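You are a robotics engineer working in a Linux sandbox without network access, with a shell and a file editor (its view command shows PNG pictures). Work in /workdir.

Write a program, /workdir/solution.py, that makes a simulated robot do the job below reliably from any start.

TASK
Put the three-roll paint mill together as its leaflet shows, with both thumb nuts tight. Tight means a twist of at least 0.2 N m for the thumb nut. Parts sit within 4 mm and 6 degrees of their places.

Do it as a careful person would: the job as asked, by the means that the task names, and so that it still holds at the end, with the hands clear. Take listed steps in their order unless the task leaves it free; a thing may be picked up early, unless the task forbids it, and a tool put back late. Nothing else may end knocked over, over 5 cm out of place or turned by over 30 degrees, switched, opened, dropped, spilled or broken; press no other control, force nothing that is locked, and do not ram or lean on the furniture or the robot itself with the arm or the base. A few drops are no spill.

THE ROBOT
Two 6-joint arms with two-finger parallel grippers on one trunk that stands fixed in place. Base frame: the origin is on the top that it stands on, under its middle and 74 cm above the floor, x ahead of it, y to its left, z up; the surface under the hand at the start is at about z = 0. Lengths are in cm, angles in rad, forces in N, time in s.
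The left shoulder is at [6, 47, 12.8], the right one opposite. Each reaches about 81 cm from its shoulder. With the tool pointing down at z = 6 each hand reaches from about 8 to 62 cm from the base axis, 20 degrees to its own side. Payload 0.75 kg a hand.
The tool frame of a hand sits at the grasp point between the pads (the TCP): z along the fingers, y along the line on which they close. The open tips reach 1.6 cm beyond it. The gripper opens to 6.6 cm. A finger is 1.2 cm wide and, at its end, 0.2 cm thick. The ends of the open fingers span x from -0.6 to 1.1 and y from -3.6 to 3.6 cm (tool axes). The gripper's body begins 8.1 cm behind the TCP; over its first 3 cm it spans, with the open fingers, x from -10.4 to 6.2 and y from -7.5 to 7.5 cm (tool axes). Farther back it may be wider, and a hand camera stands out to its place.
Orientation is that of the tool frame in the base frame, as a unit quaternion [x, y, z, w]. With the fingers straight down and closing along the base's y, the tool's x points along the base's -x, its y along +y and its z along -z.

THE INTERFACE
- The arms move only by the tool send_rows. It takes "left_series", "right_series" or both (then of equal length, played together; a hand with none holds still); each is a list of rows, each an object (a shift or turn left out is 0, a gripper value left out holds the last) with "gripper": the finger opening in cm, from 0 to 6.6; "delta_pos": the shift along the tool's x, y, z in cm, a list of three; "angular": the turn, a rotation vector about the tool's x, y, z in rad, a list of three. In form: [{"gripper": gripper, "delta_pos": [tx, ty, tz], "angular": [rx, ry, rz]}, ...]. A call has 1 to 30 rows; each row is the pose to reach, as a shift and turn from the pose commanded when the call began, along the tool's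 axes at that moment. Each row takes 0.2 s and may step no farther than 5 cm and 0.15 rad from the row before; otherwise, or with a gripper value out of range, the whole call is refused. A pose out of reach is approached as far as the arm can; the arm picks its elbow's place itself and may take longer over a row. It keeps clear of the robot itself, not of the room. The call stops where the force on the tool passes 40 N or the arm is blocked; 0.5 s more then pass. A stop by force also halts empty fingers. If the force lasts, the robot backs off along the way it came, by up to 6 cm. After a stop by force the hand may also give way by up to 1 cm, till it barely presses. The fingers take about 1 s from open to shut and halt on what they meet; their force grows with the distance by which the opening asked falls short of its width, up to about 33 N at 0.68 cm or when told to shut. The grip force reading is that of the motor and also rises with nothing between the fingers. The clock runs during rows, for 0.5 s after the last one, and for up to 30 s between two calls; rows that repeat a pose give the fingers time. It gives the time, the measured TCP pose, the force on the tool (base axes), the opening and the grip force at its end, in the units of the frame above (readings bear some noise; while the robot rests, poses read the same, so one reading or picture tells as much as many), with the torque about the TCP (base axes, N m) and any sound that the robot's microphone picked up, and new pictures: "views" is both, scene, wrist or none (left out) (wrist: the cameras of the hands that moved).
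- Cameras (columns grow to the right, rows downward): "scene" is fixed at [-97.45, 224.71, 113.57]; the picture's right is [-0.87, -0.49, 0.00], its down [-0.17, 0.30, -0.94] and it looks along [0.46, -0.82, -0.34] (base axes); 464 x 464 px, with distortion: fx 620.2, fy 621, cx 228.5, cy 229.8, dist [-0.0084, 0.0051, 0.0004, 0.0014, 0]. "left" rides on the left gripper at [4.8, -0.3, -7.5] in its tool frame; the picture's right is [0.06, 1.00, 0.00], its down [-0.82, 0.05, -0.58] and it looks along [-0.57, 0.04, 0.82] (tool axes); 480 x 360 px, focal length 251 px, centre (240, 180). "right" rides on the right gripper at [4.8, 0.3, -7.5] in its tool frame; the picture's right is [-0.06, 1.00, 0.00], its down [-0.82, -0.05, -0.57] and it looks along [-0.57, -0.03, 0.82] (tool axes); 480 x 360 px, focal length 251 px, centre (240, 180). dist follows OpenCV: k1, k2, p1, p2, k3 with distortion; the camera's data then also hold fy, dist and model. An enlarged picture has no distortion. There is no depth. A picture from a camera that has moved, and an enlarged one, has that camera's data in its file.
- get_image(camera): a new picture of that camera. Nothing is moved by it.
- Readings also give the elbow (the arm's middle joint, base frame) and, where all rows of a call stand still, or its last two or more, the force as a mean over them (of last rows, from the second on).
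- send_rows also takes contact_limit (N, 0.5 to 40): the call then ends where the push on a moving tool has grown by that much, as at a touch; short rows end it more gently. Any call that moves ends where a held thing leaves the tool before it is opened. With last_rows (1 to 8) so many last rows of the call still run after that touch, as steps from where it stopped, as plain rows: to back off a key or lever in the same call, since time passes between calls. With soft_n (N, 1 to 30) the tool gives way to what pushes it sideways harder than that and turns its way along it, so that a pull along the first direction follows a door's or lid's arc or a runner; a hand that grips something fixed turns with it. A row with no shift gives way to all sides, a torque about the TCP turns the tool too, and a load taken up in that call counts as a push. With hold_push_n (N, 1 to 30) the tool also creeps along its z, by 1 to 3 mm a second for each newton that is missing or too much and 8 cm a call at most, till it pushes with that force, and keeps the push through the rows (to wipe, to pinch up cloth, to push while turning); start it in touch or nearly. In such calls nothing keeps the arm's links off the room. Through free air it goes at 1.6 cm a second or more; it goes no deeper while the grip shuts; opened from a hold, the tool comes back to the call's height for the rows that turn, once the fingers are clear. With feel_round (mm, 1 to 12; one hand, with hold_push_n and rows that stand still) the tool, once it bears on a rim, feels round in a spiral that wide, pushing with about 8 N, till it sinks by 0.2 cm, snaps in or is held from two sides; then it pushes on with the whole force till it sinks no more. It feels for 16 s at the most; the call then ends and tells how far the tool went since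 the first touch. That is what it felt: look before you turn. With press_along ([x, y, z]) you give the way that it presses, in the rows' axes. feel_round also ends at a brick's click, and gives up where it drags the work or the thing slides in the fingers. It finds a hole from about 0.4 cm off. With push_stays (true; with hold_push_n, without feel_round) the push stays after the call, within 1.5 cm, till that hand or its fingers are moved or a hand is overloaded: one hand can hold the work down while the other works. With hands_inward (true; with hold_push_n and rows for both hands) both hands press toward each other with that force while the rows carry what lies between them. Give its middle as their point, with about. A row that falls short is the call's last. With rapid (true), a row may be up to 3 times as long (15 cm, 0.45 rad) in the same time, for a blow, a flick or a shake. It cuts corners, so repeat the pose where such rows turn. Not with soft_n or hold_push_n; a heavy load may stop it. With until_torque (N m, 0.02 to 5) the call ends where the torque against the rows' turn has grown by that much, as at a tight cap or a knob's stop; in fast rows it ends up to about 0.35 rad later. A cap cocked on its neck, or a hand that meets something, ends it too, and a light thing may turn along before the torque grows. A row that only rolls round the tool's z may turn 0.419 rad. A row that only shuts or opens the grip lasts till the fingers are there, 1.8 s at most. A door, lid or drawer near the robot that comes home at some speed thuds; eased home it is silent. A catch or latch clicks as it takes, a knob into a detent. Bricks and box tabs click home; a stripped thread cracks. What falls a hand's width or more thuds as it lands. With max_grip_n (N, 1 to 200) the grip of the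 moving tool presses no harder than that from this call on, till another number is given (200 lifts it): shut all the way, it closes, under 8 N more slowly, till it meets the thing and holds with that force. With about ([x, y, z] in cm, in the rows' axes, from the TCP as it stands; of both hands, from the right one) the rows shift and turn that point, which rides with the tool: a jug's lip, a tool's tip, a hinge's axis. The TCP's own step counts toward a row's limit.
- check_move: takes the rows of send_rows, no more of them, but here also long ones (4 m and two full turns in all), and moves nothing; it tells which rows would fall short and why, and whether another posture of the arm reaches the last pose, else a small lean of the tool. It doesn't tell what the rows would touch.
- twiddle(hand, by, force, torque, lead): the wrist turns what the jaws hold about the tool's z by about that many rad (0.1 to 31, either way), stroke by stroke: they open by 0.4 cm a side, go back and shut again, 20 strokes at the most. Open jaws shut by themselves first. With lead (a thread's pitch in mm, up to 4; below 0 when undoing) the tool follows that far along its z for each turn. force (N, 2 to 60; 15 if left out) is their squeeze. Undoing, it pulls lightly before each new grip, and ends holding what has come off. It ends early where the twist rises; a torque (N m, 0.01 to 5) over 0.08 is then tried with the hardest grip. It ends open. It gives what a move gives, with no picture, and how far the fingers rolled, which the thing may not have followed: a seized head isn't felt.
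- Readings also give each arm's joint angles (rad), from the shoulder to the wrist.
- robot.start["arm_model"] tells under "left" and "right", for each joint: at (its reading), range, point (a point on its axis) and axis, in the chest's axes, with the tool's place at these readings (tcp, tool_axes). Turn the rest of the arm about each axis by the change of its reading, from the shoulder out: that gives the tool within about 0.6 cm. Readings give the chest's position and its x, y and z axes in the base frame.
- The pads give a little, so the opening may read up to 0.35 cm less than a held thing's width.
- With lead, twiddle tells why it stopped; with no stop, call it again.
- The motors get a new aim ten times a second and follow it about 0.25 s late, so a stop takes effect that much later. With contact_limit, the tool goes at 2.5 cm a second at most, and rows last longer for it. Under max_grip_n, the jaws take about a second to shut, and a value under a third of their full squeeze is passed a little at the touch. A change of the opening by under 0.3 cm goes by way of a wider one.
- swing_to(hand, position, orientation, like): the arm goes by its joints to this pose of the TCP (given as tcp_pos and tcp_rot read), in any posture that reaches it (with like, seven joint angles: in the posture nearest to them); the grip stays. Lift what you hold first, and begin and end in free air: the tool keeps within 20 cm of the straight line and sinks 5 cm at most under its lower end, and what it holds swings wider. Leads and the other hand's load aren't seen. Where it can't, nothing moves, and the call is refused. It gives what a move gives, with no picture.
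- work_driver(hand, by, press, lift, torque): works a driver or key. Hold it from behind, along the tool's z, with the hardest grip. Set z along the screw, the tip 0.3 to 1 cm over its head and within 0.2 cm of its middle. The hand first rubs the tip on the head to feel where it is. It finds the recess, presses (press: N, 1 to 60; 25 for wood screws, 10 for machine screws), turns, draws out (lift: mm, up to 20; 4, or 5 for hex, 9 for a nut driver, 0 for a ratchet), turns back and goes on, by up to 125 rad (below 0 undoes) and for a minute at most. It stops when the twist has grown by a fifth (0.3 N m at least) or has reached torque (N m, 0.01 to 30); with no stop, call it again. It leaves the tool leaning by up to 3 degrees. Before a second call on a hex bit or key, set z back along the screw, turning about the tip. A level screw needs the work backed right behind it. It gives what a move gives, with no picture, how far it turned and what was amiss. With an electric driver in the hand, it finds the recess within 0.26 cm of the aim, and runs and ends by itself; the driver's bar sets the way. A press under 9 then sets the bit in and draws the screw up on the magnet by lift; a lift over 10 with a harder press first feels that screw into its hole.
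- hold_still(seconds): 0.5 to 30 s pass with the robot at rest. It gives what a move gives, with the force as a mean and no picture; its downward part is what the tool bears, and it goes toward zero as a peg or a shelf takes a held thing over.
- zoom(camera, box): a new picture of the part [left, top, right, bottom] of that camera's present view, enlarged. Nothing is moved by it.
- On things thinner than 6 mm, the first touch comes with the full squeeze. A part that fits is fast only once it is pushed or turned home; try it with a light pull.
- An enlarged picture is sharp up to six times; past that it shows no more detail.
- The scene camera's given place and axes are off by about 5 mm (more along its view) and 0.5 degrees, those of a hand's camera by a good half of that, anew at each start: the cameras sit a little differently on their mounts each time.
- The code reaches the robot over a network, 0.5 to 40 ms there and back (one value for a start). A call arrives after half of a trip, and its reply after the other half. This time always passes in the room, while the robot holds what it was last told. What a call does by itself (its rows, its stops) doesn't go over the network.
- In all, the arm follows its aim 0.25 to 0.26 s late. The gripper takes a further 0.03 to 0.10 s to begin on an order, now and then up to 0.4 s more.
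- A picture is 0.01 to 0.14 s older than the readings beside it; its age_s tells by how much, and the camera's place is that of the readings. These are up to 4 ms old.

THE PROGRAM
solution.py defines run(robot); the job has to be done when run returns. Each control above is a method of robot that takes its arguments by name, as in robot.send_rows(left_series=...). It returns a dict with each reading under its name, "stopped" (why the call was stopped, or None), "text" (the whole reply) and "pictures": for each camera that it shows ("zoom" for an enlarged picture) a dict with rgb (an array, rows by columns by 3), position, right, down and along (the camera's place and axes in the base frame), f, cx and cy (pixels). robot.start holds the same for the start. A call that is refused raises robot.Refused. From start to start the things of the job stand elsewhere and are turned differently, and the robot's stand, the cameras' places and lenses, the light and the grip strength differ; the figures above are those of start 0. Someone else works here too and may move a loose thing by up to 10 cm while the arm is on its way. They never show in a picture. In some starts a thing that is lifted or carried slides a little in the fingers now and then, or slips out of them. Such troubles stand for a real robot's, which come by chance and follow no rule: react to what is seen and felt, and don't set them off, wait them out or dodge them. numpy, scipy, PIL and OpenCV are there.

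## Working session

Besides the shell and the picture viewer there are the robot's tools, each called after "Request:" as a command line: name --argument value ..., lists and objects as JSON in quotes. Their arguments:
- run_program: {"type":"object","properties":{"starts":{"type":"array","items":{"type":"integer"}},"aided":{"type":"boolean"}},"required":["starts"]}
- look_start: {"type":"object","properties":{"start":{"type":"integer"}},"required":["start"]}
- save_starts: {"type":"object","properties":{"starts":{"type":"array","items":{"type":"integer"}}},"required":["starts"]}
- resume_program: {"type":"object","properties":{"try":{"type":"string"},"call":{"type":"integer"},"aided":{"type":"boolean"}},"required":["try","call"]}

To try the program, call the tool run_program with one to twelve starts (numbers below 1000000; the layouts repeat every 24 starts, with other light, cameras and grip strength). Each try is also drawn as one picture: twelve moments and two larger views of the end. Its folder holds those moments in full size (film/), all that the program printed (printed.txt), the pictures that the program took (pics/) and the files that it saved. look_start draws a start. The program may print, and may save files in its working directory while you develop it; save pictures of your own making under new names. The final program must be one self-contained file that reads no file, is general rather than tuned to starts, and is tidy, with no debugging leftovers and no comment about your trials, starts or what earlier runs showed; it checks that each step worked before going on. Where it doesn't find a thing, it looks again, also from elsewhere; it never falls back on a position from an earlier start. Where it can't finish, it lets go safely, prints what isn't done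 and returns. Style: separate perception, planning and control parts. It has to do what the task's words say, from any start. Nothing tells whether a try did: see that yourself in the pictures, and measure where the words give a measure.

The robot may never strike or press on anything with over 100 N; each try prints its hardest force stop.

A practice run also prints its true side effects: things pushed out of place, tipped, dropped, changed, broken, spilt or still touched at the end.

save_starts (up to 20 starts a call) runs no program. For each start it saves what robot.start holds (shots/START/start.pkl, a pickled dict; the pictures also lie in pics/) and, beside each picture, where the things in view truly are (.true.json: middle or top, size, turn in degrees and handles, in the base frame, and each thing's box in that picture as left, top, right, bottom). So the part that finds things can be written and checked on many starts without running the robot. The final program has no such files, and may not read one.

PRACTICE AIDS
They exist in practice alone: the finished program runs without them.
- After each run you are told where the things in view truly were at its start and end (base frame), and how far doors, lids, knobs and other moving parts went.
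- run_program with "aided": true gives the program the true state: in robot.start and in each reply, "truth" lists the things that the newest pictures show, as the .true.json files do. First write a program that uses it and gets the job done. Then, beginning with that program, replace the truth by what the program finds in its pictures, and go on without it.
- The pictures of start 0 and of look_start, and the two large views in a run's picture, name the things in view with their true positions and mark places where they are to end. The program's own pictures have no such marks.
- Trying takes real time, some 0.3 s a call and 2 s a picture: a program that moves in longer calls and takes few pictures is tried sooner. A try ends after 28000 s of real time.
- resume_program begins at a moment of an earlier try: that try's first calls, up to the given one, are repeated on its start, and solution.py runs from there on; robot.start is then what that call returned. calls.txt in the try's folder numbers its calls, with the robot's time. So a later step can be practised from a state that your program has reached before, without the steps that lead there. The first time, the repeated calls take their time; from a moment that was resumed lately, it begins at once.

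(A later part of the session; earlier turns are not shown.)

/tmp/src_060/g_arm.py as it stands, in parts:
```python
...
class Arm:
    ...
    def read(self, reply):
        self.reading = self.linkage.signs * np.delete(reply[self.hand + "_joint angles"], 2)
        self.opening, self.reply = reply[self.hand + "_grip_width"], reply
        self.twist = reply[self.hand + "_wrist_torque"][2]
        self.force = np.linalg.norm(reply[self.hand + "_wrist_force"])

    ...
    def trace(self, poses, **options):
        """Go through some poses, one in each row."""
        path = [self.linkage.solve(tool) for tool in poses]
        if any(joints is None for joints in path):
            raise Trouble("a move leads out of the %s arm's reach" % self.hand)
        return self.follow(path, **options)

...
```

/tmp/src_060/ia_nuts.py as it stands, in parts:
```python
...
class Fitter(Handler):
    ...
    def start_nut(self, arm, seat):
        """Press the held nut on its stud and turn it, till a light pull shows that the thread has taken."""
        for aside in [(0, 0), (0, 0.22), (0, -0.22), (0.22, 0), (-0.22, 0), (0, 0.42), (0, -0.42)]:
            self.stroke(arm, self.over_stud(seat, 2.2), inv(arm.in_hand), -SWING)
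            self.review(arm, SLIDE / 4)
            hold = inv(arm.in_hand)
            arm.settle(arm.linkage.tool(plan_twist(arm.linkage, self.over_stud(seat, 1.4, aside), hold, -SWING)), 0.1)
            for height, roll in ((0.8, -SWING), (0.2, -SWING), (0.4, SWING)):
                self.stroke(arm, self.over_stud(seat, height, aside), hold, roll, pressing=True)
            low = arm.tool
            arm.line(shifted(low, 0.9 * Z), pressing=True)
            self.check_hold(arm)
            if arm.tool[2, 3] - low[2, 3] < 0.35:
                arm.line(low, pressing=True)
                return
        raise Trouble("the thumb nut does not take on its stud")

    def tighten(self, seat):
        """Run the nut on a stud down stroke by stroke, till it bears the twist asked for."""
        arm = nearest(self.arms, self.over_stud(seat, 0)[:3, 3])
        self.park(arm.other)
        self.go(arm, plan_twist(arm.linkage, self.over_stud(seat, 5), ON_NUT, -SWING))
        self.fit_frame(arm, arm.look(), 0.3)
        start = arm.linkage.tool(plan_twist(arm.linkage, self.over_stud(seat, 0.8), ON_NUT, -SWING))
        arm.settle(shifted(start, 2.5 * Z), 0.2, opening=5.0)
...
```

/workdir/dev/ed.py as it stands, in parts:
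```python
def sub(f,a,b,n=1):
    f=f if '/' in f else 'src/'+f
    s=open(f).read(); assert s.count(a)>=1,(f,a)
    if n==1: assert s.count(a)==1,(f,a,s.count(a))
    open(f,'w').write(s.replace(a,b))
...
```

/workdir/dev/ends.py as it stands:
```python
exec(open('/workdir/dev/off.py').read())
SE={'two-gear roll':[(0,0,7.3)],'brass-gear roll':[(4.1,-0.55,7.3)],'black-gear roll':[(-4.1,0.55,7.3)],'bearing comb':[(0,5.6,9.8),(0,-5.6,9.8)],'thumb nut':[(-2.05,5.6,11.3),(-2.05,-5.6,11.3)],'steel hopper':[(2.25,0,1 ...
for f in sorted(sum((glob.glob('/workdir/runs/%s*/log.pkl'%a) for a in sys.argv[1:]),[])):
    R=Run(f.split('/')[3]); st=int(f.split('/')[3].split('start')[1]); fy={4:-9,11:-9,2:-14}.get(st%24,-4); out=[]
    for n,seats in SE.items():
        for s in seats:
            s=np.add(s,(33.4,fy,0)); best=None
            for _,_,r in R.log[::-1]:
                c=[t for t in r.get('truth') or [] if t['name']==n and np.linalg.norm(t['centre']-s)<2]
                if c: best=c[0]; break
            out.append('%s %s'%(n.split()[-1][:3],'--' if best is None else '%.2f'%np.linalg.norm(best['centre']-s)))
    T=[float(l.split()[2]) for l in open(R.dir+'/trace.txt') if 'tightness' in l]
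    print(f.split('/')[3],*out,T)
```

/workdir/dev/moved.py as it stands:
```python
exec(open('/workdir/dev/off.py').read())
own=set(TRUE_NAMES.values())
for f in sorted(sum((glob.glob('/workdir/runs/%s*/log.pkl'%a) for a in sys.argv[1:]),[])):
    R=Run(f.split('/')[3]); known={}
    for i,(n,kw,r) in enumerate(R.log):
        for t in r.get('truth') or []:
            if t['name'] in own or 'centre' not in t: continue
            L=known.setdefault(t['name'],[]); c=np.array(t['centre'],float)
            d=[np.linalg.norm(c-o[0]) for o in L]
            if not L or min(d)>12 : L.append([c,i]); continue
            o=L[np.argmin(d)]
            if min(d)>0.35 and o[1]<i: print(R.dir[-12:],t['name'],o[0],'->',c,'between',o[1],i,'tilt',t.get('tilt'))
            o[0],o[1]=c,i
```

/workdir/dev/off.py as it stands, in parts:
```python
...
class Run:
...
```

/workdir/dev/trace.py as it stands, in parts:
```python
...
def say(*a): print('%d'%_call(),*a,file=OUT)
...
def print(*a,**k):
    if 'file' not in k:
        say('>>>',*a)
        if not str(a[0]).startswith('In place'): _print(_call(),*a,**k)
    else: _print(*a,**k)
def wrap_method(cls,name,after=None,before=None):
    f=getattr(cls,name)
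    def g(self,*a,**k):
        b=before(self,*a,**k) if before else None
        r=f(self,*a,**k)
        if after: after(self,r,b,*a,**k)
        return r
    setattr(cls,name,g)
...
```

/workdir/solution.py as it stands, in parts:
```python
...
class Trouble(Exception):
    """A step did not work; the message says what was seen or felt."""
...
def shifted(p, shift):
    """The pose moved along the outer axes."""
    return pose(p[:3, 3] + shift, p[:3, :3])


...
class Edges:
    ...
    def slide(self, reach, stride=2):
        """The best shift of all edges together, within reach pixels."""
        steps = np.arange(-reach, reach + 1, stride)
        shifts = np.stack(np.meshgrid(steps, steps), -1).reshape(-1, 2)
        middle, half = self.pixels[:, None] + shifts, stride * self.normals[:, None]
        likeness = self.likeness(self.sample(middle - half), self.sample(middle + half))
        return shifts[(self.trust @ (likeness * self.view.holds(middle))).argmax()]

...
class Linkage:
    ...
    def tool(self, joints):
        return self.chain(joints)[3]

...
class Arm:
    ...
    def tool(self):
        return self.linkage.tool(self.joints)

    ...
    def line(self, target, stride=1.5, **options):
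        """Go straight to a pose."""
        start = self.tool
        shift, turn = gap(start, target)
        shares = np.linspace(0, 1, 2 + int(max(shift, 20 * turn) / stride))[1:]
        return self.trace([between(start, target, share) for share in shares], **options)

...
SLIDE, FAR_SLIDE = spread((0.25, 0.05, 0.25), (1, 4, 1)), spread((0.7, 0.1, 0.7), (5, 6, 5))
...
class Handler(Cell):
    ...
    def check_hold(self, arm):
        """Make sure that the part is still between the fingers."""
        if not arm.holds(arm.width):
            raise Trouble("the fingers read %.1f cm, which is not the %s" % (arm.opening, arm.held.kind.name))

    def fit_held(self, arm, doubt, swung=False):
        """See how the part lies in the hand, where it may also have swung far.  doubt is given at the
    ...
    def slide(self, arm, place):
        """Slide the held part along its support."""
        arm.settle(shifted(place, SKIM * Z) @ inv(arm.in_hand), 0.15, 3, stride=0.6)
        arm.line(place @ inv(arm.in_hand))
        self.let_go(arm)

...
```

```bash
cd /workdir; cat src/g_arm.py; cat dev/rec.py | head -40; cat dev/off.py | head -70
```

```text
# ======================================================================================
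# Control: one arm
# ======================================================================================


class Arm:
    """Moves one arm along paths of true joint angles.

    Friction makes each joint trail its command by up to its play, on the side it last moved to;
    that slack is tracked and added to the commands."""

    ROW_SHIFT, ROW_TURN = 4.5, 0.14
    HELD_BACK = 25.0  # more force than friction explains

    def __init__(self, robot, hand, calibration):
        self.robot, self.hand, self.calibration, self.linkage = robot, hand, calibration, calibration.linkages[hand]
        self.other, self.slack, self.gains = None, np.zeros(6), white_balance([robot.start["pictures"][hand]])
        self.held, self.in_hand, self.width = None, None, 0.0
        self.parking = self.linkage.solve(pose(self.linkage.shoulder + (28, 0, 19), DOWN))
        self.read(robot.start)

    def read(self, reply):
        self.reading = self.linkage.signs * np.delete(reply[self.hand + "_joint angles"], 2)
        self.opening, self.reply = reply[self.hand + "_grip_width"], reply
        self.twist = reply[self.hand + "_wrist_torque"][2]
        self.force = np.linalg.norm(reply[self.hand + "_wrist_force"])

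    @property
    def joints(self):
        return self.reading + self.calibration.offsets(self.hand)

    @property
    def tool(self):
        return self.linkage.tool(self.joints)

    def holds(self, width):
        """Whether the shut fingers read as they do on something this wide."""
        return max(0.1, width - 0.55) < self.opening < width + 0.35

    def load_points(self):
        return apply(self.in_hand, self.held.kind.points) if self.held else None

    def load_scene(self):
        return [(self.held.kind.shape, self.tool @ self.in_hand)] if self.held else []

    @property
    def play(self):
        """The shoulder's play grows with its load, as the arm reaches out."""
        return np.array([4.5, np.interp(self.joints[1], (-0.3, 0.7), (7.5, 13)), 6, 2.5, 2, 4.5]) * 1e-3

    def send(self, rows, **options):
        """Play some rows.  Returns whether the torque asked for ended them; any other stop is a trouble."""
        self.read(self.robot.send_rows(**{self.hand + "_series": rows}, **options))
        stopped = self.reply["stopped"]
        if stopped:
            self.slack = np.zeros(6)
            if "until_torque" not in options or "torque" not in stopped:
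                raise Trouble(stopped.split(";")[0])
        return bool(stopped)

    def follow(self, path, opening=None, pressing=False, **options):
        """Play a path of joint vectors.  Where the tool may press on something, the lag that it
        leaves is kept in mind, so that the next move takes it back."""
        play, last, aims = self.play, self.joints, []
        slack = self.slack.clip(-play, play)
        for joints in path:
            moving = np.abs(joints - last) > 8e-4
            slack, last = np.where(moving, np.sign(joints - last) * play, slack), np.where(moving, joints, last)
            aims.append(joints - self.calibration.offsets(self.hand) + slack)
        command, steps = self.reading + self.slack, []
        for a, b in itertools.pairwise([command] + aims):
            shift, turn = gap(self.linkage.tool(a), self.linkage.tool(b))
            steps += list(np.linspace(a, b, 2 + int(max(shift / self.ROW_SHIFT, turn / self.ROW_TURN) * 1.05))[1:])
        steps += steps[-1:]
        while steps:
            origin = inv(self.linkage.tool(command))
            rows = [to_step(origin @ self.linkage.tool(joints)) for joints in steps[:20]]
            if self.send([{"delta_pos": row[:3].tolist(), "angular": row[3:].tolist(),
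                           **({} if opening is None else {"gripper": opening})} for row in rows], **options):
                return True
            command, steps = steps[:20][-1], steps[20:]
        self.slack = command - self.reading if pressing else slack
        return False

    def trace(self, poses, **options):
        """Go through some poses, one in each row."""
        path = [self.linkage.solve(tool) for tool in poses]
        if any(joints is None for joints in path):
            raise Trouble("a move leads out of the %s arm's reach" % self.hand)
        return self.follow(path, **options)

    def line(self, target, stride=1.5, **options):
        """Go straight to a pose."""
        start = self.tool
        shift, turn = gap(start, target)
        shares = np.linspace(0, 1, 2 + int(max(shift, 20 * turn) / stride))[1:]
        return self.trace([between(start, target, share) for share in shares], **options)

    def settle(self, target, tolerance, tries=5, **options):
        """Go straight to a pose in free air, and correct what is left unless something holds the tool back.
        After so many tries, twice the tolerance will do."""
        for allowed in [tolerance] * (tries - 1) + [2 * tolerance] * 4:
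            self.line(target, **options)
            shift, turn = gap(self.tool, target)
            if shift < allowed and turn < 0.1 * allowed or self.force > self.HELD_BACK:
                break

    def travel(self, waypoints, stride):
        path = np.vstack([joint_line(a, b, stride) for a, b in itertools.pairwise([self.joints] + waypoints)])
        eased = [(2 * self.joints + path[0]) / 3] + list(path[:-1])
        self.follow(eased + [(eased[-1] + 2 * path[-1]) / 3, path[-1]])

    def grip(self, opening):
        try:
            self.send([{"gripper": opening}] * 3)
        except Trouble:  # a part that has just slipped out stops one call
            self.send([{"gripper": opening}] * 3)

    def look(self, points=None, sight=None, masked=True):
        """A picture, and an enlarged one of the part of it where some points should be."""
        fingers = (finger_shape(round(self.opening, 1)), inv(self.calibration.mount(self.hand))) if masked else None
        if sight is None:
            view = View(self.robot.get_image(camera=self.hand)["pictures"][self.hand], self.gains, fingers)
            sight = Sight(self.hand, self.reading, self.calibration, view)
        if points is not None:
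            whole = sight.views[0]
            size = np.array(whole.clear.shape[::-1])
            pixels = whole.project(apply(inv(sight.camera()), points)).clip(0, size)
            extent = size * np.clip((np.ptp(pixels, axis=0) + 16) / size, 0.2, 0.6).max()
            corner = ((pixels.min(0) + pixels.max(0) - extent) / 2).clip(0, size - extent).astype(int)
            steps = int(extent[0] / 4) * np.array([4, 3])
            picture = self.robot.zoom(camera=self.hand, box=[*corner.tolist(), *(corner + steps).tolist()])
            sight.views.append(View(picture["pictures"]["zoom"], self.gains, fingers))
        return sight

    def balance(self, sights):
        """Set the camera's white balance from some sights, and return them with it applied."""
        views = [sight.views[0] for sight in sights]
        if len(views) > 2:
            self.gains = white_balance([view.picture for view in views])
        return [Sight(self.hand, sight.reading, self.calibration, View(view.picture, self.gains, view.fingers))
                for sight, view in zip(sights, views)]
import pickle, time, traceback
np.set_printoptions(suppress=True, precision=2, linewidth=200)
LOG=[]; TRUTH={}; NOTES=[]
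class Recorder:
    def __init__(s, robot):
        s._r=robot; s.start=robot.start; s.Refused=robot.Refused; s._keep('start',{},robot.start)
    def _keep(s,name,kw,r):
        d={k:v for k,v in r.items() if k!='pictures'}
        d['pictures']={c:{k:v for k,v in p.items() if k!='rgb'} for c,p in (r.get('pictures') or {}).items()}
        LOG.append((name,kw,d))
        for t in r.get('truth') or []:
            c=np.array(t['centre']); L=TRUTH.setdefault(t['name'],[])
            if t['name'] in('bearing comb','thumb nut'): L[:]=[o for o in L if np.linalg.norm(c-o['centre'])>1.5]+[t]
            else: L[:]=[t]
    def __getattr__(s,name):
        def call(**kw):
            r=getattr(s._r,name)(**kw); s._keep(name,kw,r); return r
        return call
def note(tag,**kw): NOTES.append((len(LOG)-1,tag,kw))
TRUE_NAMES={'two-gear roll':'two-gear roll','brass-gear roll':'brass-gear roll','black-gear roll':'black-gear roll','bearing comb':'bearing comb','thumb nut':'thumb nut','hopper':'steel hopper','apron chute':'steel apron chute','crank':'roll mill crank'}
def true_pose(kind,t):
    return pose(t['centre'],rot(Z*np.radians(t['yaw']+(90 if kind is not CRANK else -90))))@pose(-kind.shape.centre)
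def last_truth(kind,near=None):
    L=[t for t in LOG[-1][2].get('truth') or [] if t['name']==TRUE_NAMES[kind.name]]
    if near is not None: L.sort(key=lambda t:np.linalg.norm(np.array(t['centre'])-near))
    return L[0] if L else None
def fmt(p): return '%s %s'%(p[:3,3],np.degrees(rotvec(p[:3,:3])).round(1))
def recorded(f):
    def run(robot):
        t=time.process_time()
        try: f(Recorder(robot))
        except Exception: print(traceback.format_exc()[-330:]); open('error.txt','w').write(traceback.format_exc())
        finally: pickle.dump((LOG,NOTES),open('log.pkl','wb')); print('cpu %.0f'%(time.process_time()-t))
    return run
import glob,pickle,json,sys,os,time
for _f in sorted(glob.glob('/workdir/src/*.py'))+['/workdir/dev/rec.py']: exec(compile(open(_f).read(),_f,'exec'))
from PIL import Image
class Run:
    def __init__(s,name):
        s.dir=f"/workdir/runs/{name}"; s.log,s.notes=pickle.load(open(s.dir+'/log.pkl','rb'))
        s.files=sorted(glob.glob(s.dir+'/pics/*.png'),key=lambda f:int(os.path.basename(f).split('_')[0]))
        s.files=s.files[len(s.log[0][2]['pictures']):]
        s.index={}; k=0
        for i,(n,kw,r) in enumerate(s.log):
            if i==0: continue
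            for c in sorted(r['pictures']): s.index[i,c]=s.files[k] if k<len(s.files) else None; k+=1
    def pic(s,i):
        c,p=list(s.log[i][2]['pictures'].items())[0]; return dict(p,rgb=np.array(Image.open(s.index[i,c]).convert('RGB')))
    def reply(s,i):
        r=dict(s.log[i][2]); r['pictures']={c:dict(p,rgb=np.array(Image.open(s.index[i,c] if i else f'{s.dir}/pics/000_{c}.png').convert('RGB'))) for c,p in r['pictures'].items()}; return r
    def truth(s,i,name): return [(t['centre'],t['yaw'],t['tilt']) for t in s.log[i][2].get('truth') or [] if name in t['name']]
def draw(view,items,others=(),scale=1,rot180=True):
    im=np.clip(view.raw,0,255).astype(np.uint8)
    if scale!=1: im=cv2.resize(im,None,fx=scale,fy=scale,interpolation=cv2.INTER_CUBIC)
    for k,(shape,place) in enumerate(items):
        e=Edges(shape,place,view,list(others)+[x for j,x in enumerate(items) if j!=k])
        if not len(e): continue
        e.search(3)
        ok=((e.quality>0.3)&(np.abs(e.offsets)<1.3)).any(1)
        for p,o in zip(e.pixels,ok):
            cv2.circle(im,tuple(int(round(v)) for v in ((p+0.5)*scale-0.5)*8),8,(0,255,0) if o else (255,0,0),-1,cv2.LINE_AA,3)
    return np.ascontiguousarray(im[::-1,::-1]) if rot180 else im
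def save(ims,cols,out='/tmp/m0.png',scale=1):
    h=max(i.shape[0] for i in ims); w=max(i.shape[1] for i in ims); rows=(len(ims)+cols-1)//cols
    M=np.zeros((rows*h,cols*w,3),np.uint8)
    for k,i in enumerate(ims): M[k//cols*h:k//cols*h+i.shape[0],k%cols*w:k%cols*w+i.shape[1]]=i
    if scale!=1: M=cv2.resize(M,None,fx=scale,fy=scale,interpolation=cv2.INTER_AREA)
    Image.fromarray(M).save(out)
def show(R,calls,cols=3,scale=1):
    ims=[]
    for i in calls:
        im=np.ascontiguousarray(R.pic(i)['rgb'][::-1,::-1]); cv2.putText(im,str(i),(5,20),0,0.7,(255,0,0),2); ims.append(im)
    save(ims,cols,scale=scale)
KINDS={k.name:k for k in LEAFLET_ORDER}
class Fake: Refused=KeyError
def offline(path):
    d=pickle.load(open('/workdir/runs/'+path+'.pkl','rb')); robot=Fake(); robot.start=d['start']; c=Job(robot); w=c.world
    c.calibration.state,c.calibration.covariance=d['state'],d['cov']; w.frame_found=True; w.fixtures={s:p for s,p in ((POST,d['post']),(LEAFLET,d['leaf']),(RACK,d.get('rack'))) if p is not None}; w.clutter=Clutter.__new__(Clutter); w.clutter.__dict__=d['clutter']; w.clutter.field=w.clutter.field if d.get('v2') else w.clutter.distances(w.clutter.field<0)
    for n,p,s in d['things']:
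        t=Thing(KINDS[n],p); t.seat=s; w.things.append(t)
    for a,(sl,rep,g) in zip(c.arms,d['arms']): a.slack=sl; a.read(rep); a.gains=g
    return c
def armat(R,c,i):
    hand=R.log[i][1]['camera']; arm=c.left if hand=='left' else c.right
    while hand+'_joint angles' not in R.log[i][2]: i-=1
    arm.read(R.log[i][2]); return arm
def fits(R,calls,tags=None,cols=3,base=0,scale=1):
    ims=[]; shapes={k.name:k.shape for k in LEAFLET_ORDER}; shapes.update(frame=FRAME,post=POST,rack=RACK)
    for c in calls:
        for i,t,n in R.notes:
            if t=='fit' and i+base==c and (tags is None or n['tag2'] in tags):
                v=View(R.pic(n['call']),n['gains'],(finger_shape(round(n['opening'],1)),inv(n['mount'])))
                im=draw(v,[(shapes[n['shape']],n['place'])],[(shapes[a],p) for a,p in n['others']],scale=scale); cv2.putText(im,'%d %s'%(c,n['tag2']),(5,20),0,0.7,(255,255,0),2); ims.append(im)
    save(ims,cols)
def sight_at(R,c,i):
    arm=armat(R,c,i); F=(finger_shape(round(arm.opening,1)),inv(c.calibration.mount(arm.hand)))
    s=Sight(arm.hand,arm.reading,c.calibration,View(R.pic(i),arm.gains,F))
    if i+1<len(R.log) and R.log[i+1][0]=='zoom': s.views.append(View(R.pic(i+1),arm.gains,F))
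    return s
```

```bash
cd /workdir; cat dev/trace.py | head -90; python3 - <<'E'
exec(open('/workdir/dev/off.py').read())
import re
rows=[]
for f in sorted(glob.glob('/workdir/runs/0[4-6]*/log.pkl')):
    name=f.split('/')[3]
    if not os.path.exists(os.path.dirname(f)+'/trace.txt'): continue
    L=open(os.path.dirname(f)+'/trace.txt').read().split('\n')
    calls=[int(l.split()[0]) for l in L if 'stroke h0.4' in l]
    if not calls: continue
    R=Run(name)
    for c in calls:
        if c+1>=len(R.log): continue
        hand=[k for k in R.log[c][1] if k.endswith('series')][0].split('_')[0]
        z0=R.log[c][2][hand+'_tcp_pos'][2]; z1=R.log[c+1][2][hand+'_tcp_pos'][2]
        nxt=[l for l in L if l and l.split()[0].isdigit() and c<int(l.split()[0])<=c+8][:1]
        rows.append((name,c,round(z1-z0,2),R.log[c+1][2][hand+'_grip_width'],R.log[c+1][2][hand+'_gripper_force'],nxt[0][4:130] if nxt else ''))
print(len(rows)); r=np.array([x[2] for x in rows]); print(np.histogram(r,np.arange(-0.1,1.2,0.1)))
for x in rows:
    if x[2]>=0.3: print(*x)
E
```

```text
import sys
def _t(name,near=None):
    L=[t for t in LOG[-1][2].get('truth') or [] if t['name']==TRUE_NAMES[name]]
    if near is not None: L.sort(key=lambda t:np.linalg.norm(np.array(t['centre'])-near))
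    return ('%s y%d t%d'%(L[0]['centre'],L[0]['yaw'],L[0]['tilt']) if L else '-')
def _call(): return len(LOG)-1+BASE[0]
BASE=[0]; OUT=open('trace.txt','w',buffering=1)
def say(*a): print('%d'%_call(),*a,file=OUT)
_print=print
def print(*a,**k):
    if 'file' not in k:
        say('>>>',*a)
        if not str(a[0]).startswith('In place'): _print(_call(),*a,**k)
    else: _print(*a,**k)
def wrap_method(cls,name,after=None,before=None):
    f=getattr(cls,name)
    def g(self,*a,**k):
        b=before(self,*a,**k) if before else None
        r=f(self,*a,**k)
        if after: after(self,r,b,*a,**k)
        return r
    setattr(cls,name,g)
def yawof(k,p): return wrap(heading(p)-(np.pi/2 if k is not CRANK else -np.pi/2))/DEG
LAST=[None]
_seek=seek_shape
def seek_shape(shape,guess,cov,views,others=(),**kw):
    f=_seek(shape,guess,cov,views,others,**kw); LAST[0]=(shape,guess,f,others,f.place.copy()); return f
def lastfit(tag):
    shape,guess,f,others,pl=LAST[0]; d=to_step(inv(guess@pose(shape.centre))@pl@pose(shape.centre))
    names={k.shape:k.name for k in LEAFLET_ORDER}; names.update({FRAME:'frame',POST:'post',RACK:'rack'})
    note('fit',tag2=tag,shape=names.get(shape),guess=guess,place=pl,others=[(names[s],p) for s,p in others if s in names],**VIEW[0])
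    return 's%.2f n%d d%s %s'%(f.score,f.count,d[:3],np.degrees(d[3:]).round(1))
VIEW=[None]
def _looked(arm,s,b,*a,**k):
    s.call=len(LOG)-len(s.views); VIEW[0]=dict(call=s.call,nviews=len(s.views),gains=arm.gains,opening=arm.opening,mount=arm.calibration.mount(arm.hand),camera=s.camera())
wrap_method(Arm,'look',_looked)
def _sent(arm,r,b,*a,**k):
    if r: say('   STOP',arm.reply['stopped'][:60],arm.reply[arm.hand+'_wrist_force'])
    for key,v in arm.reply.items():
        if key not in START[0] and key not in ('truth','pictures') and 'allow a turn' not in key and 'mean' not in key and not key.startswith('stop'): say('   NOTE',key[:80],str(v)[:90])
wrap_method(Arm,'send',_sent)
wrap_method(Cell,'fit_frame',lambda c,r,b,arm,s,least=0.45,seen_at=None: least<0.4 and say('   frame',r,lastfit('frame')))
wrap_method(Cell,'survey',lambda c,r,b,*a,**k: say('SURVEY',len(c.world.fixtures),[(t.kind.name[:5],t.centre.round().tolist()) for t in c.world.loose()],c.calibration.state[:3]))
def _refind(c,r,b,th,sights,reach):
    if reach==16 or not r or gap(b,th.place)[0]>1.5: say('  refind' if reach==16 else '  neighbour',th.kind.name,r,MERIT[-1-th.handled*(1+(th.kind in FALLEN_PATTERNS)):],th.centre,'y%d'%yawof(th.kind,th.place),'up',th.place[2,:3].round(1),'moved %.1f'%gap(b,th.place)[0],'true',_t(th.kind.name,th.centre))
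MERIT=[0]
wrap_method(Pattern,'search',lambda p,r,b,*a,**k: MERIT.append(round(float(r.merit),2) if r else 0))
wrap_method(Cell,'refind',_refind,lambda c,th,*a: th.place.copy())
wrap_method(Handler,'measure',lambda c,p,b,arm,th,d,h=None: say('   measure',lastfit('measure'),'a%.2f'%AGREE[0],*(['NONE','true',_t(th.kind.name,th.centre)] if p is None else [apply(p,th.kind.shape.centre),'y%d'%yawof(th.kind,p),'true',_t(th.kind.name,apply(p,th.kind.shape.centre))])))
AGREE=[0]; wrap_method(Sight,'agreement',lambda s,r,b,*a: AGREE.__setitem__(0,r[0]))
def _held(c,r,b,arm,d,swung=False):
    k=arm.held.kind; p=arm.tool@arm.in_hand; e=apply(p,k.shape.centre); say('   held',lastfit('held'),'w',arm.opening,e,'y%d'%yawof(k,p),'true',_t(k.name,e))
wrap_method(Handler,'fit_held',_held)
wrap_method(Handler,'take',None,lambda c,th,t: say('TAKE',th.kind.name,t.arm.hand,'slant %d'%(slant(th.place@t.grip.tool)/DEG),'at',apply(t.grip.tool,(0.4,0,1.6)),'open',t.opening,'cost %.1f'%t.cost,'out',np.array(t.way_out).round(1).tolist()))
wrap_method(Handler,'push_home',None,lambda c,arm,seat,short: say(' SEAT short %.1f'%short,arm.joints))
wrap_method(Arm,'settle',lambda arm,r,b,t,tol,*a,**k: gap(arm.tool,t)[0]>1.5*tol and say('    unsettled %.2f'%tol,(arm.tool-t)[:3,3],arm.joints))
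wrap_method(Handler,'set_down',None,lambda c,arm,p: say(' SET DOWN',p[:3,3],'up',p[2,:3].round(1),'slant %d'%(slant(p@inv(arm.in_hand))/DEG)))
wrap_method(Handler,'misfit',lambda c,r,b,*a: say('   misfit left %.2f across %.2f angle %.1f'%(r[0],r[1],r[2]/DEG)))
AIM=[None]
wrap_method(Handler,'feel_in',lambda *a: AIM.__setitem__(0,None),lambda c,arm,aim,*a: AIM.__setitem__(0,aim))
wrap_method(Job,'recover',None,lambda c: AIM.__setitem__(0,None))
wrap_method(Arm,'trace',lambda arm,r,b,poses,**k: AIM[0] is not None and say('    rub' if len(poses)>5 else '    push',(poses[-1]@arm.in_hand-AIM[0])[:3,3],'->',(arm.tool@arm.in_hand-AIM[0])[:3,3],arm.reply[arm.hand+'_wrist_force']))
wrap_method(Fitter,'stroke',lambda c,r,b,arm,axis,hold,roll,**k: k and say('   stroke h%.1f'%(axis[2,3]-COMB_TOP),'q6 %.2f'%arm.joints[5],(arm.tool@inv(hold)-axis)[:3,3],'w',arm.opening,'T',arm.twist,arm.reply[arm.hand+'_wrist_force']))
wrap_method(Fitter,'tightness',lambda c,r,b,arm: say('  tightness %.2f'%r,[(x[2][arm.hand+'_wrist_torque'][2],x[2][arm.hand+'_grip_width']) for x in LOG[b:]]),lambda c,arm: len(LOG))
def _ck(c,kind,seat=None):
    n=sum(t.seat is not None for t in c.world.things); w=c.world
    if any(a.held for a in c.arms) or (n,kind) in DONE: return
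    DONE.add((n,kind))
    pickle.dump(dict(v2=1,start=START[0],state=c.calibration.state,cov=c.calibration.covariance,post=w.fixtures.get(POST),leaf=w.fixtures.get(LEAFLET),rack=w.fixtures.get(RACK),clutter=w.clutter.__dict__,
        things=[(t.kind.name,t.place,t.seat) for t in w.things],arms=[(a.slack,a.reply,a.gains) for a in c.arms],call=_call()),open(f'ck{n}{"" if kind else "c"}.pkl','wb'))
    say('CHECKPOINT',n,'call',_call())
Job.ATTEMPTS=9
DONE=set(); START=[None]
wrap_method(Job,'mount',None,_ck); wrap_method(Job,'clear_frame',None,lambda c:_ck(c,None))
def restore(robot,path):
    d=pickle.load(open('/workdir/runs/'+path+'.pkl','rb')); robot.start=START[0]=d['start']; c=Job(robot); BASE[0]=d['call']; w=c.world
    c.calibration.state,c.calibration.covariance=d['state'],d['cov']; w.frame_found=True; w.fixtures={s:p for s,p in ((POST,d['post']),(LEAFLET,d['leaf']),(RACK,d.get('rack'))) if p is not None}; w.clutter=Clutter.__new__(Clutter); w.clutter.__dict__=d['clutter']; w.clutter.field=w.clutter.field if d.get('v2') else w.clutter.distances(w.clutter.field<0)
    for n,p,s in d['things']:
        t=Thing([k for k in LEAFLET_ORDER if k.name==n][0],p); t.seat=s; w.things.append(t)
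    for a,(sl,rep,g) in zip(c.arms,d['arms']): a.slack=sl; a.read(rep); a.gains=g
    return c
_run=run
@recorded
def run(robot):
    START[0]=robot.start; _run(robot)
122
(array([ 1, 70, 29, 13,  5,  2,  0,  0,  0,  0,  0,  0]), array([-0.1,  0. ,  0.1,  0.2,  0.3,  0.4,  0.5,  0.6,  0.7,  0.8,  0.9,  1. ,  1.1]))
044_start13 637 0.41 2.26 32.4    frame True s0.71 n259 d[-0.18  0.09 -0.04] [0.  0.1 0.1]
050_start62 589 0.31 2.46 23.1    frame True s0.71 n275 d[-0.07  0.02 -0.02] [0.  0.1 0. ]
051_start82 617 0.3 2.28 33.0    frame True s0.77 n291 d[-0.09  0.04  0.01] [-0.   0.   0.2]
052_start122 412 0.38 2.46 24.8    held s0.32 n54 d[-0.04 -0.02 -0.59] [-2.5  0.2  0. ] w 2.42 [32.1  -8.23 12.14] y-153 true [31.3, -8.4, 12.1] y65 t0
057_start130 610 0.34 2.29 24.2    frame True s0.71 n272 d[-0.1   0.03 -0.09] [-0.1  0.1  0.1]
058_start145 850 0.49 2.3 23.8    held s0.80 n62 d[-0.25  0.14 -0.43] [ 1.3  2.3 -0. ] w 2.3 [30.61  1.39 12.66] y28 true [31.2, 1.4, 12.4] y111 t1
060_start144 440 0.35 2.46 33.4    held s0.89 n69 d[-0.01  0.18 -0.24] [ 1.2 -0.   0. ] w 2.43 [31.3   1.15 12.16] y89 true [31.3, 1.6, 12.1] y-45 t0
060_start144 453 1.94 0.0 24.1 >>> Trouble: stopped in row 2 (left hand): the held thing left the tool
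060_start144 586 0.39 2.3 32.9    held s0.76 n69 d[ 0.    0.34 -0.31] [1.4 0.  0. ] w 2.27 [ 31.22 -10.02  12.22] y-153 true [31.4, -9.6, 12.1] y4 t0
060_start144 604 3.24 0.0 25.8 >>> Trouble: stopped in row 2 (right hand): the held thing left the tool
```

```bash
cd /workdir; python3 - <<'E'
exec(open('dev/ed.py').read())
sub('src/ia_nuts.py','''            low = arm.tool
            arm.line(shifted(low, 0.9 * Z), pressing=True)
            self.check_hold(arm)
            if arm.tool[2, 3] - low[2, 3] < 0.35:
                arm.line(low, pressing=True)
                return
        raise Trouble("the thumb nut does not take on its stud")
''','''            low = arm.tool
            if self.pull(arm, 0.9) < 0.42:
                arm.line(low, pressing=True)
                return
        raise Trouble("the thumb nut does not take on its stud")

    def pull(self, arm, height):
        """Pull the held nut up.  Returns how far it comes, which is less than the fingers do if they slide."""
        low, before = arm.tool, arm.tool @ arm.in_hand
        arm.line(shifted(low, height * Z), pressing=True)
        self.check_hold(arm)
        if (arm.tool - low)[2, 3] > 0.3:
            self.fit_held(arm, SLIDE / 2)
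        return (arm.tool @ arm.in_hand - before)[2, 3]
''')
E
cat dev/ed.py; cat >> dev/trace.py <<'E'
wrap_method(Fitter,'pull',lambda c,r,b,arm,h: say('   pull %.2f tool %.2f'%(r,arm.tool[2,3]-b)),lambda c,arm,h: arm.tool[2,3])
E
sed -n 20,50p src/ia_nuts.py; python3 dev/build.py rec trace; python3 -c "import ast;ast.parse(open('solution.py').read())"
```

```text
def sub(f,a,b,n=1):
    f=f if '/' in f else 'src/'+f
    s=open(f).read(); assert s.count(a)>=1,(f,a)
    if n==1: assert s.count(a)==1,(f,a,s.count(a))
    open(f,'w').write(s.replace(a,b))
def between(f,a,b,new):
    f=f if '/' in f else 'src/'+f
    s=open(f).read(); i=s.index(a); j=s.index(b,i) if b else len(s); open(f,'w').write(s[:i]+new+s[j:])
        return arm.follow([plan_twist(arm.linkage, axis, hold, angle) for angle in angles], **options)

    def start_nut(self, arm, seat):
        """Press the held nut on its stud and turn it, till a light pull shows that the thread has taken."""
        for aside in [(0, 0), (0, 0.22), (0, -0.22), (0.22, 0), (-0.22, 0), (0, 0.42), (0, -0.42)]:
            self.stroke(arm, self.over_stud(seat, 2.2), inv(arm.in_hand), -SWING)
            self.review(arm, SLIDE / 4)
            hold = inv(arm.in_hand)
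            arm.settle(arm.linkage.tool(plan_twist(arm.linkage, self.over_stud(seat, 1.4, aside), hold, -SWING)), 0.1)
            for height, roll in ((0.8, -SWING), (0.2, -SWING), (0.4, SWING)):
                self.stroke(arm, self.over_stud(seat, height, aside), hold, roll, pressing=True)
            low = arm.tool
            if self.pull(arm, 0.9) < 0.42:
                arm.line(low, pressing=True)
                return
        raise Trouble("the thumb nut does not take on its stud")

    def pull(self, arm, height):
        """Pull the held nut up.  Returns how far it comes, which is less than the fingers do if they slide."""
        low, before = arm.tool, arm.tool @ arm.in_hand
        arm.line(shifted(low, height * Z), pressing=True)
        self.check_hold(arm)
        if (arm.tool - low)[2, 3] > 0.3:
            self.fit_held(arm, SLIDE / 2)
        return (arm.tool @ arm.in_hand - before)[2, 3]

    def tighten(self, seat):
        """Run the nut on a stud down stroke by stroke, till it bears the twist asked for."""
        arm = nearest(self.arms, self.over_stud(seat, 0)[:3, 3])
        self.park(arm.other)
        self.go(arm, plan_twist(arm.linkage, self.over_stud(seat, 5), ON_NUT, -SWING))
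```

Request:
run_program --starts '[144,2020,2021,2022]' --aided true

```text
start 144: the program ran to its end; ended at 1382 s after 827 calls; force stops 0; side effects: none; picture: runs/064_start144/film.png
truly, at the start (base frame, cm): two-gear roll middle [34.9, 17.5, 3.4], turned -90.0 degrees; brass-gear roll middle [16.3, 6.5, 2.3], turned -59.0 degrees; black-gear roll middle [20.3, 23.2, 2.0], turned -116.0 degrees; bearing comb middle [14.8, -24.5, 1.9], turned -96.0 degrees; bearing comb middle [46.4, -25.5, 1.9], turned -5.0 degrees; steel hopper middle [33.6, -22.5, 2.0], turned -108.0 degrees; steel apron chute middle [45.1, -43.0, 0.9], turned 86.0 degrees; roll mill crank middle [33.4, -34.0, 5.1], turned 90.0 degrees; thumb nut middle [49.7, -2.7, 0.8], turned 137.0 degrees; thumb nut middle [25.8, -23.3, 0.8], turned 88.0 degrees; piston middle [32.4, 32.5, 4.1], turned -90.0 degrees; leaflet middle [64.9, -10.5, 13.3], turned -90.0 degrees; steel barrel middle [33.4, 40.5, 3.1], turned -90.0 degrees; brass screw cap middle [24.4, 41.0, 0.8], turned 90.0 degrees
truly, at the end (base frame, cm): two-gear roll middle [33.5, -4.0, 7.3], turned -90.0 degrees; brass-gear roll middle [37.5, -4.6, 7.3], turned -90.0 degrees; black-gear roll middle [29.3, -3.4, 7.3], turned -90.0 degrees; bearing comb middle [33.4, -9.5, 9.8], turned -90.0 degrees; bearing comb middle [33.5, 1.6, 9.8], turned -90.0 degrees; steel hopper middle [35.6, -3.9, 11.5], turned 90.0 degrees; steel apron chute middle [23.4, -3.8, 4.9], turned -90.0 degrees; roll mill crank middle [41.4, -15.2, 5.1], turned 80.0 degrees; thumb nut middle [31.3, 1.6, 11.3], turned -139.0 degrees; thumb nut middle [31.4, -9.6, 11.3], turned -88.0 degrees; steel barrel middle [33.4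, 40.5, 3.1], turned -90.0 degrees; brass screw cap middle [24.4, 41.0, 0.8], turned 90.0 degrees; leaflet middle [59.7, 53.0, 13.3], turned -90.0 degrees
827 The mill is put together and both nuts are tight.
827 cpu 74

start 2020: the program ran to its end; ended at 1335 s after 789 calls; force stops 0; side effects: none; picture: runs/064_start2020/film.png
truly, at the start (base frame, cm): two-gear roll middle [34.9, 12.5, 3.4], turned -90.0 degrees; brass-gear roll middle [20.2, 4.5, 2.3], turned -24.0 degrees; black-gear roll middle [53.2, 6.8, 2.0], turned -96.0 degrees; bearing comb middle [22.1, -44.7, 1.9], turned 179.0 degrees; bearing comb middle [12.3, -11.1, 1.9], turned -62.0 degrees; steel hopper middle [46.9, -9.5, 2.0], turned -104.0 degrees; steel apron chute middle [51.5, -52.0, 0.9], turned -117.0 degrees; roll mill crank middle [33.4, -39.0, 5.1], turned 90.0 degrees; thumb nut middle [14.3, -20.5, 0.8], turned -76.0 degrees; thumb nut middle [26.6, -20.5, 0.8], turned 121.0 degrees; leaflet middle [59.8, 48.0, 13.3], turned -90.0 degrees; steel barrel middle [33.4, 35.5, 3.1], turned -90.0 degrees; tube socket middle [40.9, 67.0, 2.1], turned -90.0 degrees; brass screw cap middle [24.4, 36.0, 0.8], turned 90.0 degrees; piston middle [32.4, 27.5, 4.1], turned -90.0 degrees; brass nozzle middle [23.9, 64.2, 2.9], turned -90.0 degrees
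truly, at the end (base frame, cm): two-gear roll middle [33.4, -9.1, 7.3], turned -90.0 degrees; brass-gear roll middle [37.5, -9.6, 7.3], turned -90.0 degrees; black-gear roll middle [29.3, -8.5, 7.3], turned -90.0 degrees; bearing comb middle [33.4, -14.7, 9.8], turned -90.0 degrees; bearing comb middle [33.4, -3.3, 9.8], turned -90.0 degrees; steel hopper middle [35.6, -9.0, 11.5], turned -90.0 degrees; steel apron chute middle [23.4, -8.9, 4.9], turned -90.0 degrees; roll mill crank middle [41.4, -20.2, 5.1], turned 102.0 degrees; thumb nut middle [31.4, -14.6, 11.3], turned 156.0 degrees; steel barrel middle [33.4, 35.5, 3.1], turned -90.0 degrees; brass screw cap middle [24.4, 36.0, 0.8], turned 90.0 degrees; brass nozzle middle [23.9, 64.2, 2.9], turned -90.0 degrees; leaflet middle [59.8, 48.0, 13.3], turned -90.0 degrees; piston middle [32.4, 27.5, 4.1], turned -90.0 degrees; palm knob middle [23.9, 29.0, 1.2], turned 90.0 degrees; yoke middle [33.4, 67.8, 1.6], turned -90.0 degrees
789 The mill is put together and both nuts are tight.
789 cpu 69

start 2021: the program ran to its end; ended at 1298 s after 751 calls; force stops 0; side effects: none; picture: runs/064_start2021/film.png
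truly, at the start (base frame, cm): two-gear roll middle [34.9, 17.5, 3.4], turned -90.0 degrees; brass-gear roll middle [11.7, -1.2, 2.3], turned -100.0 degrees; black-gear roll middle [52.6, 14.2, 2.0], turned -78.0 degrees; bearing comb middle [18.4, -24.6, 1.9], turned -74.0 degrees; bearing comb middle [47.4, -30.8, 1.9], turned 32.0 degrees; steel hopper middle [45.1, -18.9, 2.0], turned 164.0 degrees; steel apron chute middle [34.0, -40.9, 0.9], turned -120.0 degrees; roll mill crank middle [33.4, -34.0, 5.1], turned 90.0 degrees; thumb nut middle [27.8, -23.8, 0.8], turned 115.0 degrees; thumb nut middle [32.7, -17.5, 0.8], turned -47.0 degrees; steel barrel middle [33.4, 40.5, 3.1], turned -90.0 degrees; brass screw cap middle [24.4, 41.0, 0.8], turned 90.0 degrees; piston middle [32.4, 32.5, 4.1], turned -90.0 degrees; palm knob middle [23.9, 34.0, 1.2], turned 90.0 degrees; brass nozzle middle [23.9, 69.2, 2.9], turned -90.0 degrees; leaflet middle [59.8, 53.0, 13.3], turned -90.0 degrees
truly, at the end (base frame, cm): two-gear roll middle [33.4, -4.2, 7.3], turned -90.0 degrees; brass-gear roll middle [37.5, -4.6, 7.3], turned -90.0 degrees; black-gear roll middle [29.3, -3.6, 7.3], turned -90.0 degrees; bearing comb middle [33.5, 1.7, 9.8], turned -90.0 degrees; bearing comb middle [33.4, -9.7, 9.8], turned -90.0 degrees; steel hopper middle [35.6, -4.0, 11.5], turned 90.0 degrees; steel apron chute middle [23.4, -4.2, 4.9], turned -90.0 degrees; roll mill crank middle [41.4, -15.2, 5.1], turned 99.0 degrees; thumb nut middle [31.3, -9.6, 11.3], turned 24.0 degrees; thumb nut middle [31.3, 1.6, 11.3], turned -102.0 degrees; steel barrel middle [33.4, 40.5, 3.1], turned -90.0 degrees; brass screw cap middle [24.4, 41.0, 0.8], turned 90.0 degrees; piston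 middle [32.4, 32.5, 4.1], turned -90.0 degrees; palm knob middle [23.9, 34.0, 1.2], turned 90.0 degrees; leaflet middle [59.8, 53.0, 13.3], turned -90.0 degrees
751 The mill is put together and both nuts are tight.
751 cpu 69

start 2022: the program ran to its end; ended at 1347 s after 812 calls; force stops 0; side effects: none; picture: runs/064_start2022/film.png
truly, at the start (base frame, cm): two-gear roll middle [14.4, 17.2, 2.3], turned 56.0 degrees; brass-gear roll middle [27.7, 17.0, 3.4], turned -90.0 degrees; black-gear roll middle [42.1, 17.8, 3.4], turned -90.0 degrees; bearing comb middle [17.7, -1.4, 1.9], turned 47.0 degrees; bearing comb middle [23.5, -32.6, 1.9], turned 51.0 degrees; steel hopper middle [48.2, -19.6, 2.0], turned 95.0 degrees; steel apron chute middle [38.4, -43.6, 0.9], turned -106.0 degrees; roll mill crank middle [33.4, -34.0, 5.1], turned 90.0 degrees; thumb nut middle [40.4, -27.3, 0.8], turned 25.0 degrees; thumb nut middle [20.2, -12.8, 0.8], turned 148.0 degrees; steel barrel middle [33.4, 40.5, 3.1], turned -90.0 degrees; brass screw cap middle [24.4, 41.0, 0.8], turned 90.0 degrees; piston middle [32.4, 32.5, 4.1], turned -90.0 degrees; palm knob middle [23.9, 34.0, 1.2], turned 90.0 degrees; brass nozzle middle [23.9, 69.2, 2.9], turned -90.0 degrees; leaflet middle [59.7, 53.0, 13.3], turned -90.0 degrees
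truly, at the end (base frame, cm): two-gear roll middle [33.4, -4.2, 7.3], turned -90.0 degrees; brass-gear roll middle [37.5, -4.4, 7.3], turned -90.0 degrees; black-gear roll middle [29.4, -3.6, 7.3], turned -90.0 degrees; bearing comb middle [33.4, 1.6, 9.8], turned -90.0 degrees; bearing comb middle [33.5, -9.6, 9.8], turned -90.0 degrees; steel hopper middle [35.6, -4.0, 11.5], turned 90.0 degrees; steel apron chute middle [23.4, -4.0, 4.9], turned -90.0 degrees; roll mill crank middle [41.4, -15.2, 5.1], turned 101.0 degrees; thumb nut middle [31.4, -9.6, 11.3], turned -155.0 degrees; thumb nut middle [31.3, 1.6, 11.3], turned 167.0 degrees; steel barrel middle [33.4, 40.5, 3.1], turned -90.0 degrees; brass screw cap middle [24.4, 41.0, 0.8], turned 90.0 degrees; piston middle [32.4, 32.5, 4.1], turned -90.0 degrees; leaflet middle [59.7, 53.0, 13.3], turned -90.0 degrees; palm knob middle [23.9, 34.0, 1.2], turned 90.0 degrees
812 The mill is put together and both nuts are tight.
812 cpu 73
```

```bash
cd /workdir; python3 dev/ends.py 064; python3 dev/moved.py 064; grep -H -B1 " pull " runs/064*/trace.txt | cut -c1-200; grep -H "tightness" runs/064*/trace.txt runs/060*/trace.txt| cut -c1-260
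```

```text
064_start144 rol 0.10 rol 0.05 rol 0.05 com 0.10 com 0.10 nut 0.05 nut 0.05 hop 0.11 chu 0.20 cra 0.00 [0.37, 0.41]
064_start2020 rol 0.10 rol 0.05 rol 0.05 com 0.10 com 0.10 nut 0.05 nut 0.05 hop 0.05 chu 0.10 cra 0.00 [0.32, 0.4]
064_start2021 rol 0.20 rol 0.05 rol 0.15 com 0.14 com 0.10 nut 0.05 nut 0.05 hop 0.05 chu 0.20 cra 0.00 [0.34, 0.4]
064_start2022 rol 0.20 rol 0.15 rol 0.18 com 0.00 com 0.10 nut 0.05 nut 0.05 hop 0.05 chu 0.00 cra 0.00 [0.39, 0.39]
runs/064_start144/trace.txt-458    stroke h0.4 q6 2.62 [ 0.07 -0.03  0.3 ] w 2.27 T 0.07 [-5.0, 6.7, 1.7]
runs/064_start144/trace.txt:459    pull 0.10 tool 0.10
--
runs/064_start144/trace.txt-588    stroke h0.4 q6 2.61 [0.09 0.04 0.39] w 2.43 T 0.1 [4.9, 5.3, 3.2]
runs/064_start144/trace.txt:589    pull 0.23 tool 0.23
--
runs/064_start2020/trace.txt-417    held s0.86 n69 d[ 0.16  0.09 -0.34] [ 1.  -1.8 -0. ] w 2.46 [31.83 -2.97 12.03] y-30 true [31.4, -3.4, 12.0] y-179 t0
runs/064_start2020/trace.txt:417    pull 0.04 tool 0.38
--
runs/064_start2020/trace.txt-542    stroke h0.4 q6 2.61 [0.04 0.03 0.4 ] w 2.29 T 0.09 [3.6, 2.7, 3.6]
runs/064_start2020/trace.txt:543    pull 0.28 tool 0.29
--
runs/064_start2021/trace.txt-383    stroke h0.4 q6 2.62 [-0.    0.02  0.54] w 2.28 T 0.1 [5.9, 10.8, 3.7]
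runs/064_start2021/trace.txt:384    pull -0.10 tool -0.10
--
runs/064_start2021/trace.txt-505    stroke h0.4 q6 2.62 [ 0.1  -0.05  0.4 ] w 2.28 T 0.1 [-3.7, -6.7, 2.7]
runs/064_start2021/trace.txt:506    pull 0.01 tool 0.01
--
runs/064_start2022/trace.txt-434    stroke h0.4 q6 2.62 [-0.04  0.02  0.4 ] w 2.29 T 0.1 [6.2, 10.9, 4.3]
runs/064_start2022/trace.txt:435    pull -0.02 tool -0.02
--
runs/064_start2022/trace.txt-561    stroke h0.4 q6 2.62 [-0.02 -0.    0.35] w 2.29 T 0.14 [-3.7, -6.0, 2.6]
runs/064_start2022/trace.txt:562    pull 0.18 tool 0.18
runs/064_start144/trace.txt:537   tightness 0.37 [(0.35, 2.27), (0.37, 2.27), (0.37, 2.27), (0.44, 2.27), (0.47, 2.27)]
runs/064_start144/trace.txt:664   tightness 0.41 [(0.37, 2.27), (0.36, 2.3), (0.48, 2.3), (0.51, 2.3)]
runs/064_start2020/trace.txt:492   tightness 0.32 [(0.27, 2.29), (0.37, 2.29), (0.4, 2.32), (0.39, 2.35)]
runs/064_start2020/trace.txt:617   tightness 0.40 [(0.32, 2.29), (0.47, 2.29), (0.5, 2.32)]
runs/064_start2021/trace.txt:459   tightness 0.34 [(0.41, 2.34), (0.54, 2.37)]
runs/064_start2021/trace.txt:580   tightness 0.40 [(0.3, 2.28), (0.49, 2.28), (0.47, 2.28)]
runs/064_start2022/trace.txt:514   tightness 0.39 [(0.36, 2.27), (0.47, 2.29), (0.46, 2.31)]
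runs/064_start2022/trace.txt:637   tightness 0.39 [(0.33, 2.27), (0.38, 2.27), (0.46, 2.29), (0.48, 2.29)]
runs/060_start135/trace.txt:538   tightness 0.35 [(0.37, 2.3), (0.42, 2.3), (0.49, 2.32)]
runs/060_start135/trace.txt:718   tightness 0.33 [(0.4, 2.27), (0.42, 2.27)]
runs/060_start140/trace.txt:692   tightness 0.38 [(0.38, 2.28), (0.45, 2.28), (0.5, 2.28)]
runs/060_start140/trace.txt:818   tightness 0.38 [(0.45, 2.28), (0.5, 2.28)]
runs/060_start144/trace.txt:536   tightness 0.36 [(0.3, 2.27), (0.43, 2.27), (0.44, 2.27)]
runs/060_start144/trace.txt:684   tightness 0.34 [(0.38, 2.27), (0.41, 2.27), (0.49, 2.3)]
runs/060_start147/trace.txt:614   tightness 0.33 [(0.37, 2.28), (0.4, 2.28), (0.42, 2.28)]
runs/060_start147/trace.txt:763   tightness 0.32 [(0.37, 2.28), (0.39, 2.28), (0.44, 2.28)]
```

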